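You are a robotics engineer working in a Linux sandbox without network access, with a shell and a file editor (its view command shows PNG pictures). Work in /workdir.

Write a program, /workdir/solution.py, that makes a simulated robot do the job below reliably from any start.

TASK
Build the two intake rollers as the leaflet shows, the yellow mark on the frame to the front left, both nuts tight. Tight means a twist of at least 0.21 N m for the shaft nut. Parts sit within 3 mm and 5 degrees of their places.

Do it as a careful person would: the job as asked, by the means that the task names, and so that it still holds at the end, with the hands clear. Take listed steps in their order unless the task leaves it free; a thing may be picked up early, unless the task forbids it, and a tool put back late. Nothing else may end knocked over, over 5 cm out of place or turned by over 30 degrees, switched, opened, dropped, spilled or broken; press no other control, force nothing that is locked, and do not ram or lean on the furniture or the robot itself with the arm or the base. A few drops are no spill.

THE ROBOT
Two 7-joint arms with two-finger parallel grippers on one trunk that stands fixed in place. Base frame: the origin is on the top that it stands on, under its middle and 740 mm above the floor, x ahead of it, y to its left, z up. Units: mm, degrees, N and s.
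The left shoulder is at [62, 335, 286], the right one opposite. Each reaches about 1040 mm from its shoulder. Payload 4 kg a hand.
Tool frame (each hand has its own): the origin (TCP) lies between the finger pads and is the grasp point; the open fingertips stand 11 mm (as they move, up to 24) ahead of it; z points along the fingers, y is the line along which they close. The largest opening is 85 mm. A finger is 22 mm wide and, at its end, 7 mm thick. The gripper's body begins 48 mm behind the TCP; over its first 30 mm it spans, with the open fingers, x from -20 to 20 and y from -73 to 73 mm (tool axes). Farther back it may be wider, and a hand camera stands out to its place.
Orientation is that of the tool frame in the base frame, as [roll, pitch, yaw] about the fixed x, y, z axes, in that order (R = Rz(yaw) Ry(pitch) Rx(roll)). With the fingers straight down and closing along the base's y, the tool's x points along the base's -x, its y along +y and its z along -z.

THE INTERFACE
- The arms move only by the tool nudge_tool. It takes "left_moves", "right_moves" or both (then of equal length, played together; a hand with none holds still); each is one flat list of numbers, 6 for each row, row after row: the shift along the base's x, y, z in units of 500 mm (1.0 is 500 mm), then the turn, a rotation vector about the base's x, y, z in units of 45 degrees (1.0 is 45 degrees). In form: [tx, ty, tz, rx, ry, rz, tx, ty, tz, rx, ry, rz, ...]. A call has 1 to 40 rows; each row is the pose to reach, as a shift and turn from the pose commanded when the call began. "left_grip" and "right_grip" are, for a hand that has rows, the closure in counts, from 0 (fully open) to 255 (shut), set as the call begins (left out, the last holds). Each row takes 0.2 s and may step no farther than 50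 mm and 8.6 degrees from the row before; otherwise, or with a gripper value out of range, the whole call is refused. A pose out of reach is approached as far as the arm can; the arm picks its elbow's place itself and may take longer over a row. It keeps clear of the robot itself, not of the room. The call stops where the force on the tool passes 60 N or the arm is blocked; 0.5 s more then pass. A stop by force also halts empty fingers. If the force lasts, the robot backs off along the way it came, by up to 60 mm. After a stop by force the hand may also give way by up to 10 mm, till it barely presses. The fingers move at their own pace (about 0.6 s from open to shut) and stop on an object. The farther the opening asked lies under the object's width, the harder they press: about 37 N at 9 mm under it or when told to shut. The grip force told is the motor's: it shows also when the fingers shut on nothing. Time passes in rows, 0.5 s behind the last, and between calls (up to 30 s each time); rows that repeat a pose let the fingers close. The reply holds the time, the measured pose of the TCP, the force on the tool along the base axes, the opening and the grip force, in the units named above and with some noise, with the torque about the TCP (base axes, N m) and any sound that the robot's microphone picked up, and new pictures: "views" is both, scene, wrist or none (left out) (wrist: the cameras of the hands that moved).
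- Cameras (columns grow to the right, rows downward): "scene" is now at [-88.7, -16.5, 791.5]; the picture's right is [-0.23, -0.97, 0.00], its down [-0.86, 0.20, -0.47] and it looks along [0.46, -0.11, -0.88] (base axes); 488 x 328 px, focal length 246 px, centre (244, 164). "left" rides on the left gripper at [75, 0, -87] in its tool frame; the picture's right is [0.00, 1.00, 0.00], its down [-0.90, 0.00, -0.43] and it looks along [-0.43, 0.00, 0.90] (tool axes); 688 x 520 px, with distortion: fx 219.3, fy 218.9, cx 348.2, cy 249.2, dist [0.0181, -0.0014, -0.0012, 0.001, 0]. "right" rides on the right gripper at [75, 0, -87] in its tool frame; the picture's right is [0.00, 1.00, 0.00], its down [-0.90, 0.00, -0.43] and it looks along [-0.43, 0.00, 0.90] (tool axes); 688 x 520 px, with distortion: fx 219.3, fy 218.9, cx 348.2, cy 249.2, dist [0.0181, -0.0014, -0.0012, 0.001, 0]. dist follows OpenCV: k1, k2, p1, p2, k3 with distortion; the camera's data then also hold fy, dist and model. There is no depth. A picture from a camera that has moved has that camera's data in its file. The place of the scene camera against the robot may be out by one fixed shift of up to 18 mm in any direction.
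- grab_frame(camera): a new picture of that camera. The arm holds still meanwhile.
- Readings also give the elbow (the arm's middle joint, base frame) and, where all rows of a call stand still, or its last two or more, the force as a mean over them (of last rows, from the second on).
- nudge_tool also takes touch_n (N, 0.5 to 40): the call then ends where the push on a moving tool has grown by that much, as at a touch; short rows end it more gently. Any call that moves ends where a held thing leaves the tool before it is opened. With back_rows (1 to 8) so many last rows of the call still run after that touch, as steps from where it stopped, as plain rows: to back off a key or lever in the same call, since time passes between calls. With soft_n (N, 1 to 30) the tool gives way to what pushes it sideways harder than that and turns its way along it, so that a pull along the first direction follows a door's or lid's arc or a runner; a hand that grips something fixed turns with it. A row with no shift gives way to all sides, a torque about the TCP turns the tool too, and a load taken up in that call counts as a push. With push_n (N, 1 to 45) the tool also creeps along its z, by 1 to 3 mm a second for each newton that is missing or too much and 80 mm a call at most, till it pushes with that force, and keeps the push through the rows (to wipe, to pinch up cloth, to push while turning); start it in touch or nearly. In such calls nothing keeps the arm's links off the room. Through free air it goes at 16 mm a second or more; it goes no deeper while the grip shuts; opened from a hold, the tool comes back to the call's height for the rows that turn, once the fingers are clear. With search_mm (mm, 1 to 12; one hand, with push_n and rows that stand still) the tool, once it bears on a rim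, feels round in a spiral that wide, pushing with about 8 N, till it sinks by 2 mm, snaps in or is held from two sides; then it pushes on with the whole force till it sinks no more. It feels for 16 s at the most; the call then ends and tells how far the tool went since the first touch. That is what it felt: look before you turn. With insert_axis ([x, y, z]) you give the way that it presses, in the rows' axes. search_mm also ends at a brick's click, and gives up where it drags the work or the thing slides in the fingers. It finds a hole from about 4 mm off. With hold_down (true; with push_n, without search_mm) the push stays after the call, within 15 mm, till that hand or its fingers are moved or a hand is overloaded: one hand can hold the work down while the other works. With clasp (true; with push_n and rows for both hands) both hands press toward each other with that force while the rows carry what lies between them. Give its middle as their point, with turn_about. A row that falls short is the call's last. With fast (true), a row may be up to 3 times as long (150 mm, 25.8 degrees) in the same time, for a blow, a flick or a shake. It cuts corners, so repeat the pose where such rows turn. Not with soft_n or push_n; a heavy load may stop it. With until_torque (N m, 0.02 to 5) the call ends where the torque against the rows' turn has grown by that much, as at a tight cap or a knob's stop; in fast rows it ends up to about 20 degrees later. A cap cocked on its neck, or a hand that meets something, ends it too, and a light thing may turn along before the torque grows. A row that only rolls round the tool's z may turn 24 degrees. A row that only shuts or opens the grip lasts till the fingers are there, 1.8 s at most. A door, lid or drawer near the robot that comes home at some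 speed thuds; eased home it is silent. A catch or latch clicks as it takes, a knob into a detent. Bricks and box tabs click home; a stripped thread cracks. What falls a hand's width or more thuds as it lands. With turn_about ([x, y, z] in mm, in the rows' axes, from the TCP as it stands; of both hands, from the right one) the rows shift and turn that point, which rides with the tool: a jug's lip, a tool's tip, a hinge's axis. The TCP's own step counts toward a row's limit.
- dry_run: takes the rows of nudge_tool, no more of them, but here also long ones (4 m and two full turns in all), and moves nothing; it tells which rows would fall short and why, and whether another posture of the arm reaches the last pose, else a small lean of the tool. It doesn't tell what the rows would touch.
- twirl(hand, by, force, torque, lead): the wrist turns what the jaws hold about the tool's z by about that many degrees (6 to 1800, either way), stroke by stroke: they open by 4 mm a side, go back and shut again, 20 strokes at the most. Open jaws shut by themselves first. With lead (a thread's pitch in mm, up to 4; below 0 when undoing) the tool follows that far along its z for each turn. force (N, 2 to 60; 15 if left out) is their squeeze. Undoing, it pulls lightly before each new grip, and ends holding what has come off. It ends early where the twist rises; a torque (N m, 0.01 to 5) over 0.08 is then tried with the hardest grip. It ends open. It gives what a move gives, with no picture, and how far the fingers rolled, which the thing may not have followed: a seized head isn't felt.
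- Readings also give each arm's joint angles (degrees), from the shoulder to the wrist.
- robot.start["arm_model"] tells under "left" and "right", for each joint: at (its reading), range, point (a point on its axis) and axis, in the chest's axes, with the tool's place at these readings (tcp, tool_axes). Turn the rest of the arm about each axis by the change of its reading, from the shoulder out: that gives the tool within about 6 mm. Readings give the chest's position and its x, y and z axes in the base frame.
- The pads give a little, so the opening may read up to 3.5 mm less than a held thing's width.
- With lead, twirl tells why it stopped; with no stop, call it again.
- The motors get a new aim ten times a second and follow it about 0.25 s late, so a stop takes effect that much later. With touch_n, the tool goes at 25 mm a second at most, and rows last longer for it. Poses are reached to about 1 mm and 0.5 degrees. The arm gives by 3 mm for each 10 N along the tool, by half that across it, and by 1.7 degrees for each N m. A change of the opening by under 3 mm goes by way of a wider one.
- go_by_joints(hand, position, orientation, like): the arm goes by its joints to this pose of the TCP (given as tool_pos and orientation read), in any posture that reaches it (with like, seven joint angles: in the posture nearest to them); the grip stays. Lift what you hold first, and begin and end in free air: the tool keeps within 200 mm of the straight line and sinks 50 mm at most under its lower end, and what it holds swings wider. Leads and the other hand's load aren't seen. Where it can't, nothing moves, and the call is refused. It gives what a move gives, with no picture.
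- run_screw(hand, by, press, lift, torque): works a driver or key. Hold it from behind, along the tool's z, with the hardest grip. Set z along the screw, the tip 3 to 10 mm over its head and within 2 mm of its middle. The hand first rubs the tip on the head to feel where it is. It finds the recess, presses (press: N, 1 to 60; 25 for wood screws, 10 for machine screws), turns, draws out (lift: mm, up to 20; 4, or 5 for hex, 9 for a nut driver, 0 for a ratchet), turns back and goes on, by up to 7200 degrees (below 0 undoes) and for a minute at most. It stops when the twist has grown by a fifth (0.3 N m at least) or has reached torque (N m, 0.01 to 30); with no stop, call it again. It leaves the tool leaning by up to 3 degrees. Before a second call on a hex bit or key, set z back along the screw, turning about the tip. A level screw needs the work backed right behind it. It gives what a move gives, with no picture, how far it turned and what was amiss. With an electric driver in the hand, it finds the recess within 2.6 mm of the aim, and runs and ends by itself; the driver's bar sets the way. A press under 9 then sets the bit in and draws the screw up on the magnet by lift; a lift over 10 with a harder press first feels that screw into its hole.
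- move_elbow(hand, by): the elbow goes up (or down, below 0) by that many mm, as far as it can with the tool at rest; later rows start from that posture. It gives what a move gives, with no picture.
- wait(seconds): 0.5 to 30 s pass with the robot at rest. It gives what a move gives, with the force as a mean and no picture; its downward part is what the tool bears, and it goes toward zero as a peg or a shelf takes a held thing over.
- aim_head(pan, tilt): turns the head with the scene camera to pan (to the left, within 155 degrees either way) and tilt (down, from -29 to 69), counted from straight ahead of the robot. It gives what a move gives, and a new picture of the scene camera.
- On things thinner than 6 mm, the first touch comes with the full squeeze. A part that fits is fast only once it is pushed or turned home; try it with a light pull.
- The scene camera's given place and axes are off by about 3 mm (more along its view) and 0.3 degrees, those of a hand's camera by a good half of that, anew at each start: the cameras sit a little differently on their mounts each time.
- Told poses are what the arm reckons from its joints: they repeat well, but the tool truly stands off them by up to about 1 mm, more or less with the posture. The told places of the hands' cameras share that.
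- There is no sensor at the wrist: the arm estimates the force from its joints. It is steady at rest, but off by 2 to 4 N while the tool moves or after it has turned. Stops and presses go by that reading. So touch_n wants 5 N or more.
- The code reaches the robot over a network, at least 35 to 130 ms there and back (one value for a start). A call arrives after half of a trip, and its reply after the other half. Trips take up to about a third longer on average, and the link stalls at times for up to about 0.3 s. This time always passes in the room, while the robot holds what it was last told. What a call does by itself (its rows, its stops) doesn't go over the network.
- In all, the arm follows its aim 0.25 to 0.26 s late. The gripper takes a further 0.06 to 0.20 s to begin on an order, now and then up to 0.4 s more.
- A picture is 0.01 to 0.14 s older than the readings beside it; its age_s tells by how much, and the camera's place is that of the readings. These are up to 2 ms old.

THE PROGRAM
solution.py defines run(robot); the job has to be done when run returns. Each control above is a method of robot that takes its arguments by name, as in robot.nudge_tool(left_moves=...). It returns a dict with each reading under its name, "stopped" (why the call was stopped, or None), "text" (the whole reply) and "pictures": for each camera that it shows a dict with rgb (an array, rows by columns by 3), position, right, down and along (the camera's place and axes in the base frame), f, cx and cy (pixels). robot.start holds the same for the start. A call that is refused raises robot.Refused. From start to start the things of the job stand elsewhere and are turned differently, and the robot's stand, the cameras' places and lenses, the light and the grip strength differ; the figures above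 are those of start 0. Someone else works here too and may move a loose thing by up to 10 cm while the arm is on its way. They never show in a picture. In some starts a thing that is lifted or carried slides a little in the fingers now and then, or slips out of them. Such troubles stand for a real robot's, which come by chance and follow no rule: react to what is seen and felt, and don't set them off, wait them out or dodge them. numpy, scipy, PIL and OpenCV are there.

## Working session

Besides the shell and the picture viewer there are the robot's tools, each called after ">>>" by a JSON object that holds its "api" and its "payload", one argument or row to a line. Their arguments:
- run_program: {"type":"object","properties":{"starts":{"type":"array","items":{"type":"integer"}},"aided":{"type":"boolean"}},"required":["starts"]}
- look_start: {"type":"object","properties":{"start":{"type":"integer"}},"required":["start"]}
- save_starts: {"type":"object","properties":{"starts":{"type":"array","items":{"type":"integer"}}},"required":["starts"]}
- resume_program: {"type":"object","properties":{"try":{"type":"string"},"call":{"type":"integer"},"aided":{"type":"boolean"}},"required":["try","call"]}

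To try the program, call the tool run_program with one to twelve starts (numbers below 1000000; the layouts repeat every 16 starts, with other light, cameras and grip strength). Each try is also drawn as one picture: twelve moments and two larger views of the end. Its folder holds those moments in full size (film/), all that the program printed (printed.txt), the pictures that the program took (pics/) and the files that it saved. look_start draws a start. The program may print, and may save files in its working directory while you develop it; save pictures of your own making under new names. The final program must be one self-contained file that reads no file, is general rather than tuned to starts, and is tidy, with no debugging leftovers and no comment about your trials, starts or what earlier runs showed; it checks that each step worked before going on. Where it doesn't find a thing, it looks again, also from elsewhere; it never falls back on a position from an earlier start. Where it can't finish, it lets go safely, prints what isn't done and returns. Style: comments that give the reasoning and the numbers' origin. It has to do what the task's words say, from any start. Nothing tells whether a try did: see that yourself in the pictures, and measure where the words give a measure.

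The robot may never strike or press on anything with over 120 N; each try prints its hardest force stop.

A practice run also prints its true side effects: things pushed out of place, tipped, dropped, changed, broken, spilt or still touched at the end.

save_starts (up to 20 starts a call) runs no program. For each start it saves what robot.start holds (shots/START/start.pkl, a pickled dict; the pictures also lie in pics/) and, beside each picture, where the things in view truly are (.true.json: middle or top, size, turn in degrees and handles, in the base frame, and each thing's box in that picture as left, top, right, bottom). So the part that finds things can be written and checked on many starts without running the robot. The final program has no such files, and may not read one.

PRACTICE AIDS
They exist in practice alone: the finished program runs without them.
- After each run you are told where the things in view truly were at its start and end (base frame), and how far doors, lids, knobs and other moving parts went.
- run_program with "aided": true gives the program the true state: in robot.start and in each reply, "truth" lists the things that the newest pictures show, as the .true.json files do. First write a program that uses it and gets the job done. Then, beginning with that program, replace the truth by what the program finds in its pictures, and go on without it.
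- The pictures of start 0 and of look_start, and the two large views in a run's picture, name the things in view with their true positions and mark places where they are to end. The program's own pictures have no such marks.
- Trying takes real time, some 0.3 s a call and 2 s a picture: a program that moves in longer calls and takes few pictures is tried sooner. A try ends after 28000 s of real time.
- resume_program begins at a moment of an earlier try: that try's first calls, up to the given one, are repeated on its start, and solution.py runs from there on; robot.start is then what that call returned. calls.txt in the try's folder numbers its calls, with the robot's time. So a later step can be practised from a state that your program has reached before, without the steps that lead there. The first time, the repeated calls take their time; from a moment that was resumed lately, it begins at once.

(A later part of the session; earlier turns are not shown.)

View /workdir/dev/a.png

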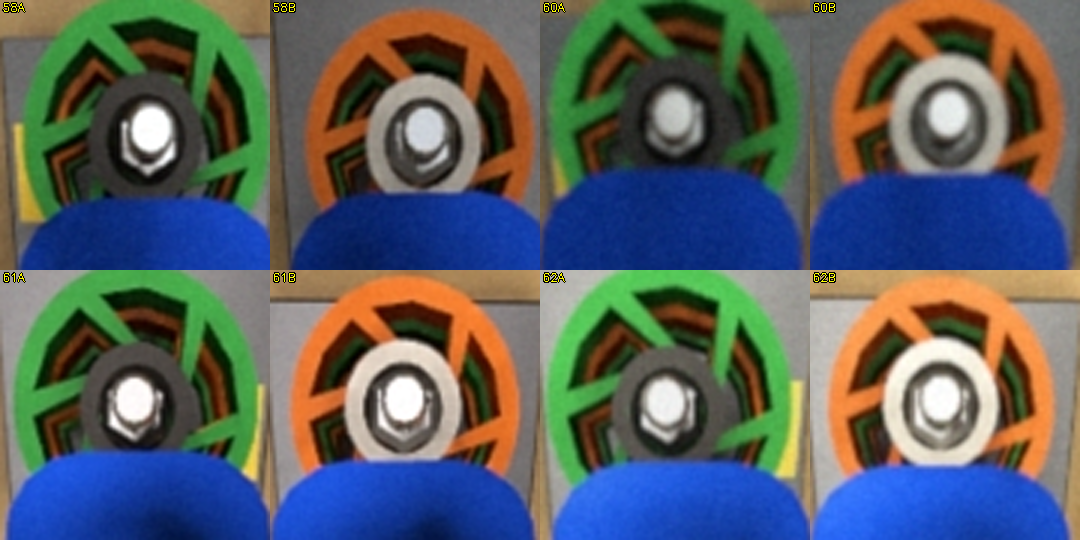

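View /workdir/runs/035_start58/film.png

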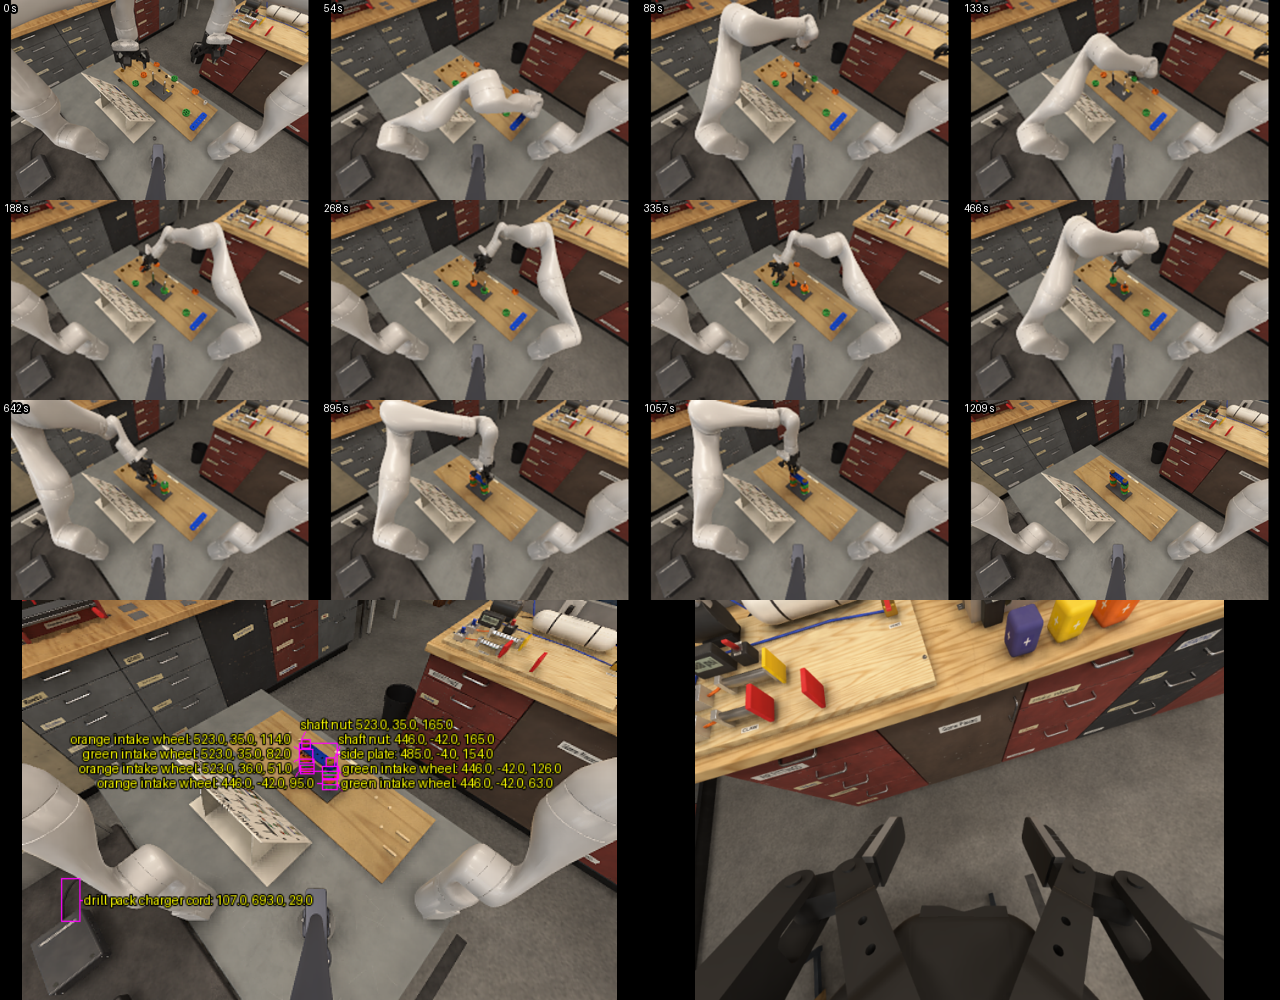

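View /workdir/runs/035_start60/film.png

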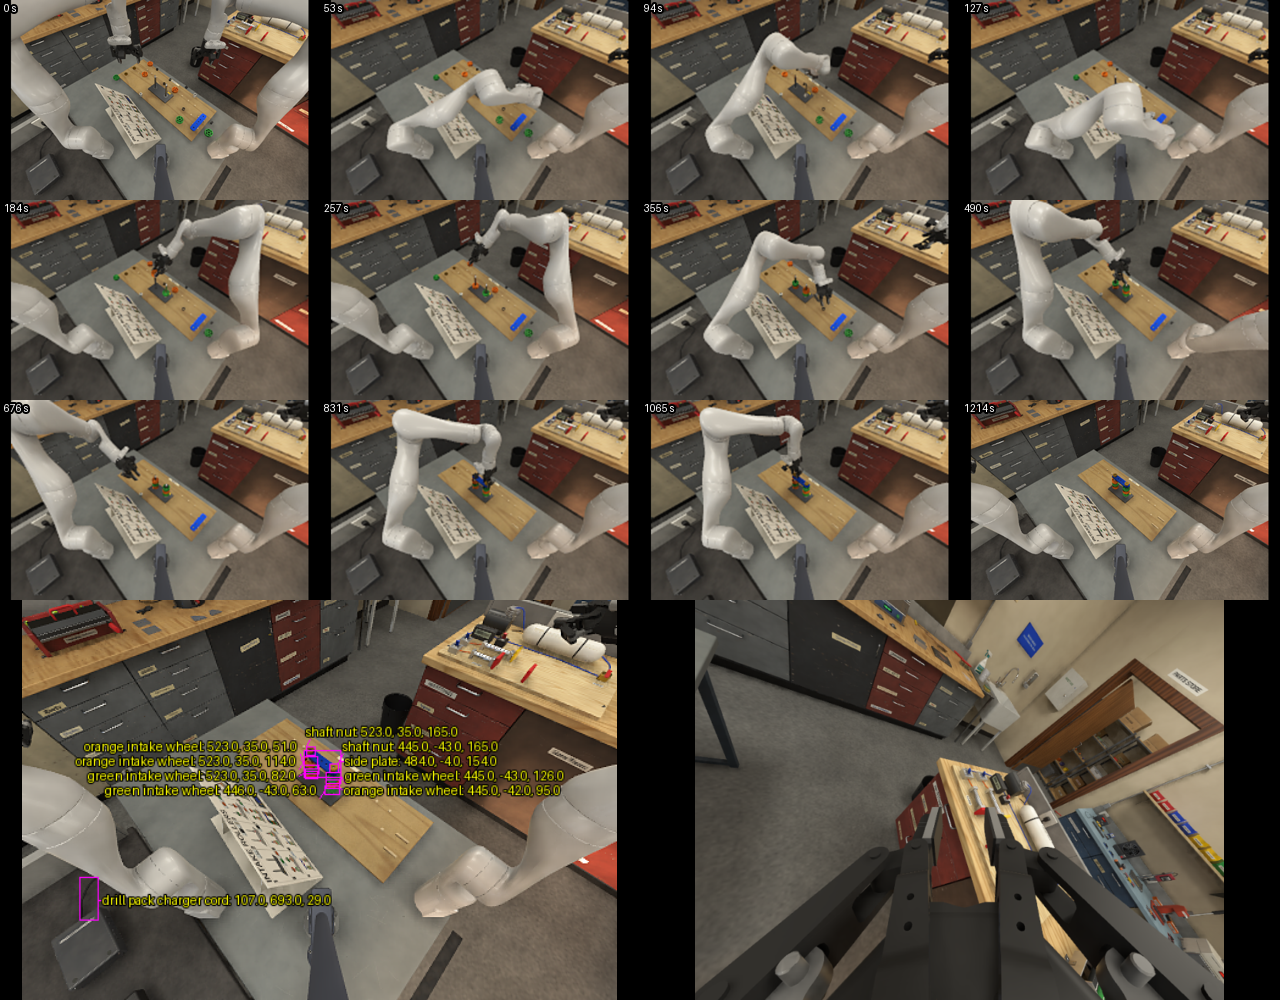

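View /workdir/runs/035_start61/film.png

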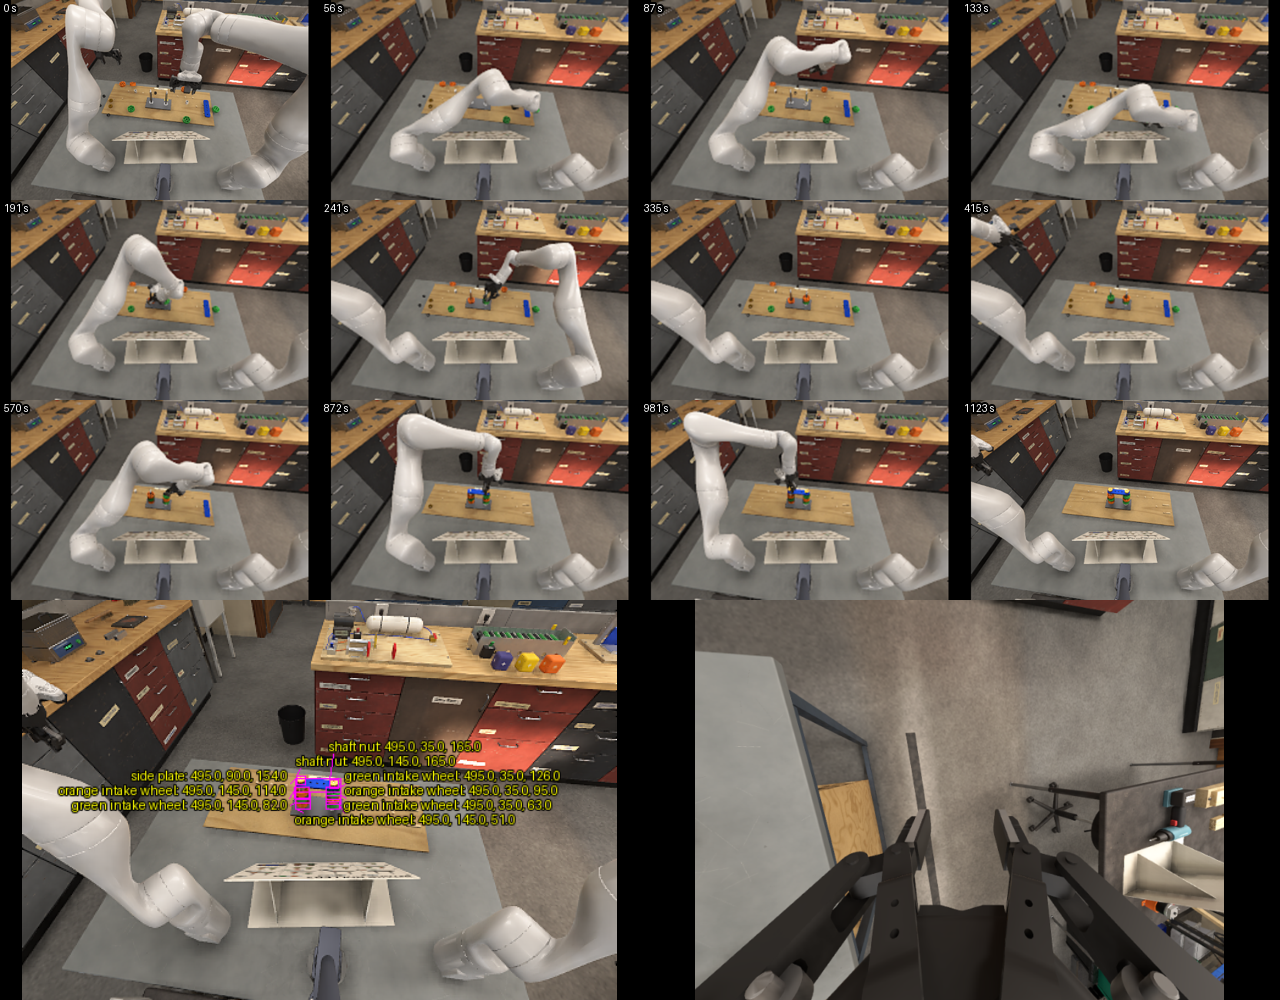

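View /workdir/runs/035_start62/film.png

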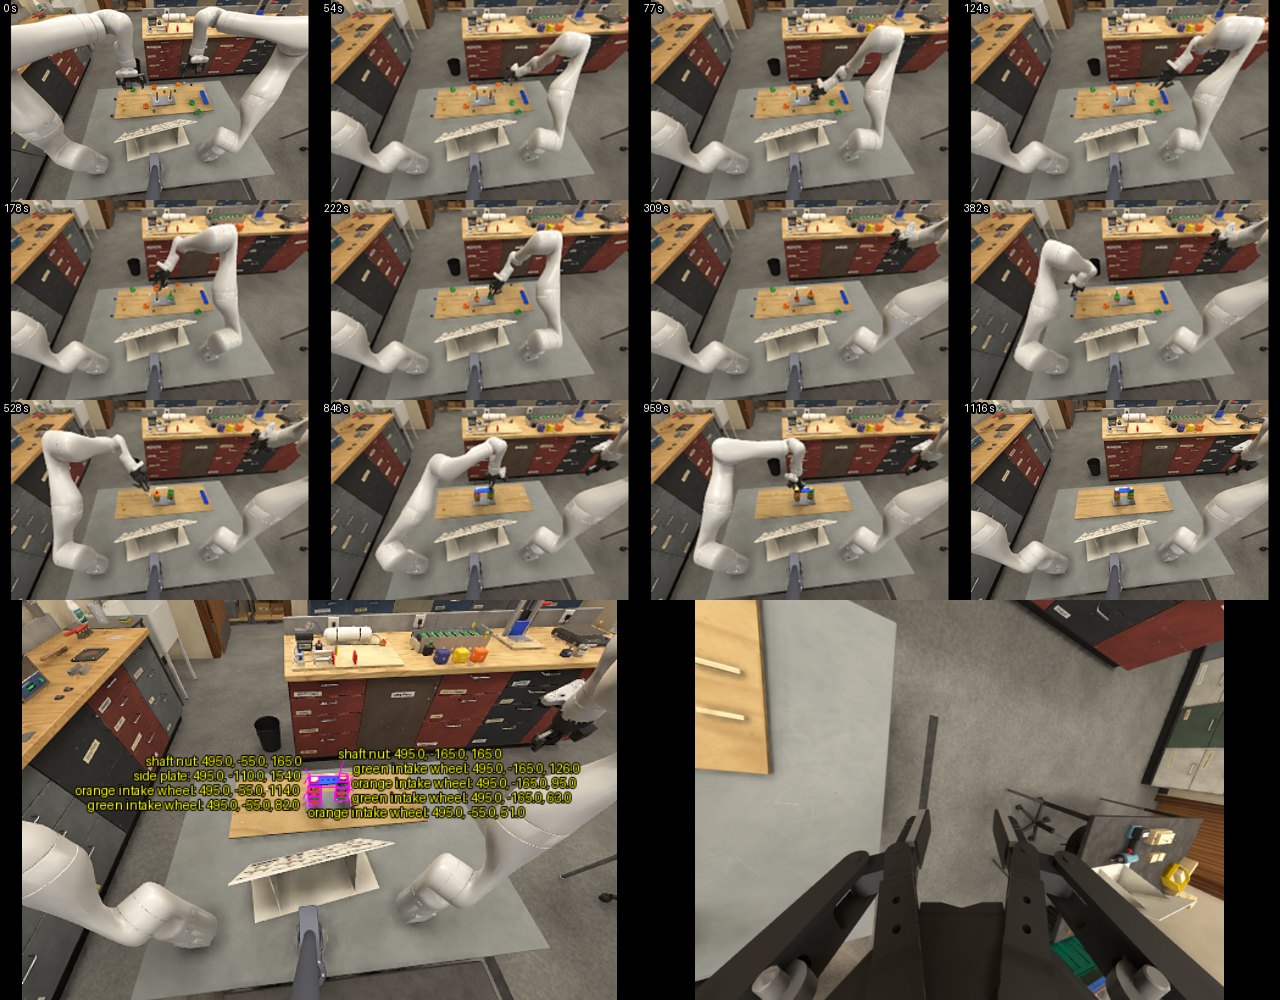

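```bash
cd /workdir && md5sum solution.py runs/03[2345]_*/solution.py | cut -c1-32 | sort | uniq -c && for d in runs/03[2345]_*; do echo "== $d"; cat $d/printed.txt; done
```

```text
     17 837218617b6e1ff4fa6c0d5f5ee141b6
== runs/032_start43
Both rollers are built and both nuts are tight.
== runs/032_start47
shaft nut: the part slipped out of the fingers
Both rollers are built and both nuts are tight.
== runs/032_start50
orange wheel: a finger met something on the way down
orange wheel: the part slipped out of the fingers
Both rollers are built and both nuts are tight.
== runs/032_start52
Both rollers are built and both nuts are tight.
== runs/033_start48
short spacer: the fingers did not close on the part
short spacer: the part has shifted in the fingers
Both rollers are built and both nuts are tight.
== runs/033_start49
orange wheel: the ring binds on the shaft
Both rollers are built and both nuts are tight.
== runs/033_start51
short spacer: the part slipped out of the fingers
short spacer: the fingers did not close on the part
shaft nut: the part slipped out of the fingers
shaft nut: the part slipped out of the fingers
shaft nut: the fingers did not close on the part
shaft nut: the part slipped out of the fingers
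Both rollers are built and both nuts are tight.
== runs/033_start57
Both rollers are built and both nuts are tight.
== runs/034_start53
Both rollers are built and both nuts are tight.
== runs/034_start54
short spacer: the part does not go on
Both rollers are built and both nuts are tight.
== runs/034_start55
short spacer: the fingers did not close on the part
Both rollers are built and both nuts are tight.
== runs/034_start56
Both rollers are built and both nuts are tight.
== runs/035_start58
short spacer: the part slipped out of the fingers
Both rollers are built and both nuts are tight.
== runs/035_start60
short spacer: the part slipped out of the fingers
short spacer: the part slipped out of the fingers
Both rollers are built and both nuts are tight.
== runs/035_start61
Both rollers are built and both nuts are tight.
== runs/035_start62
Both rollers are built and both nuts are tight.
```

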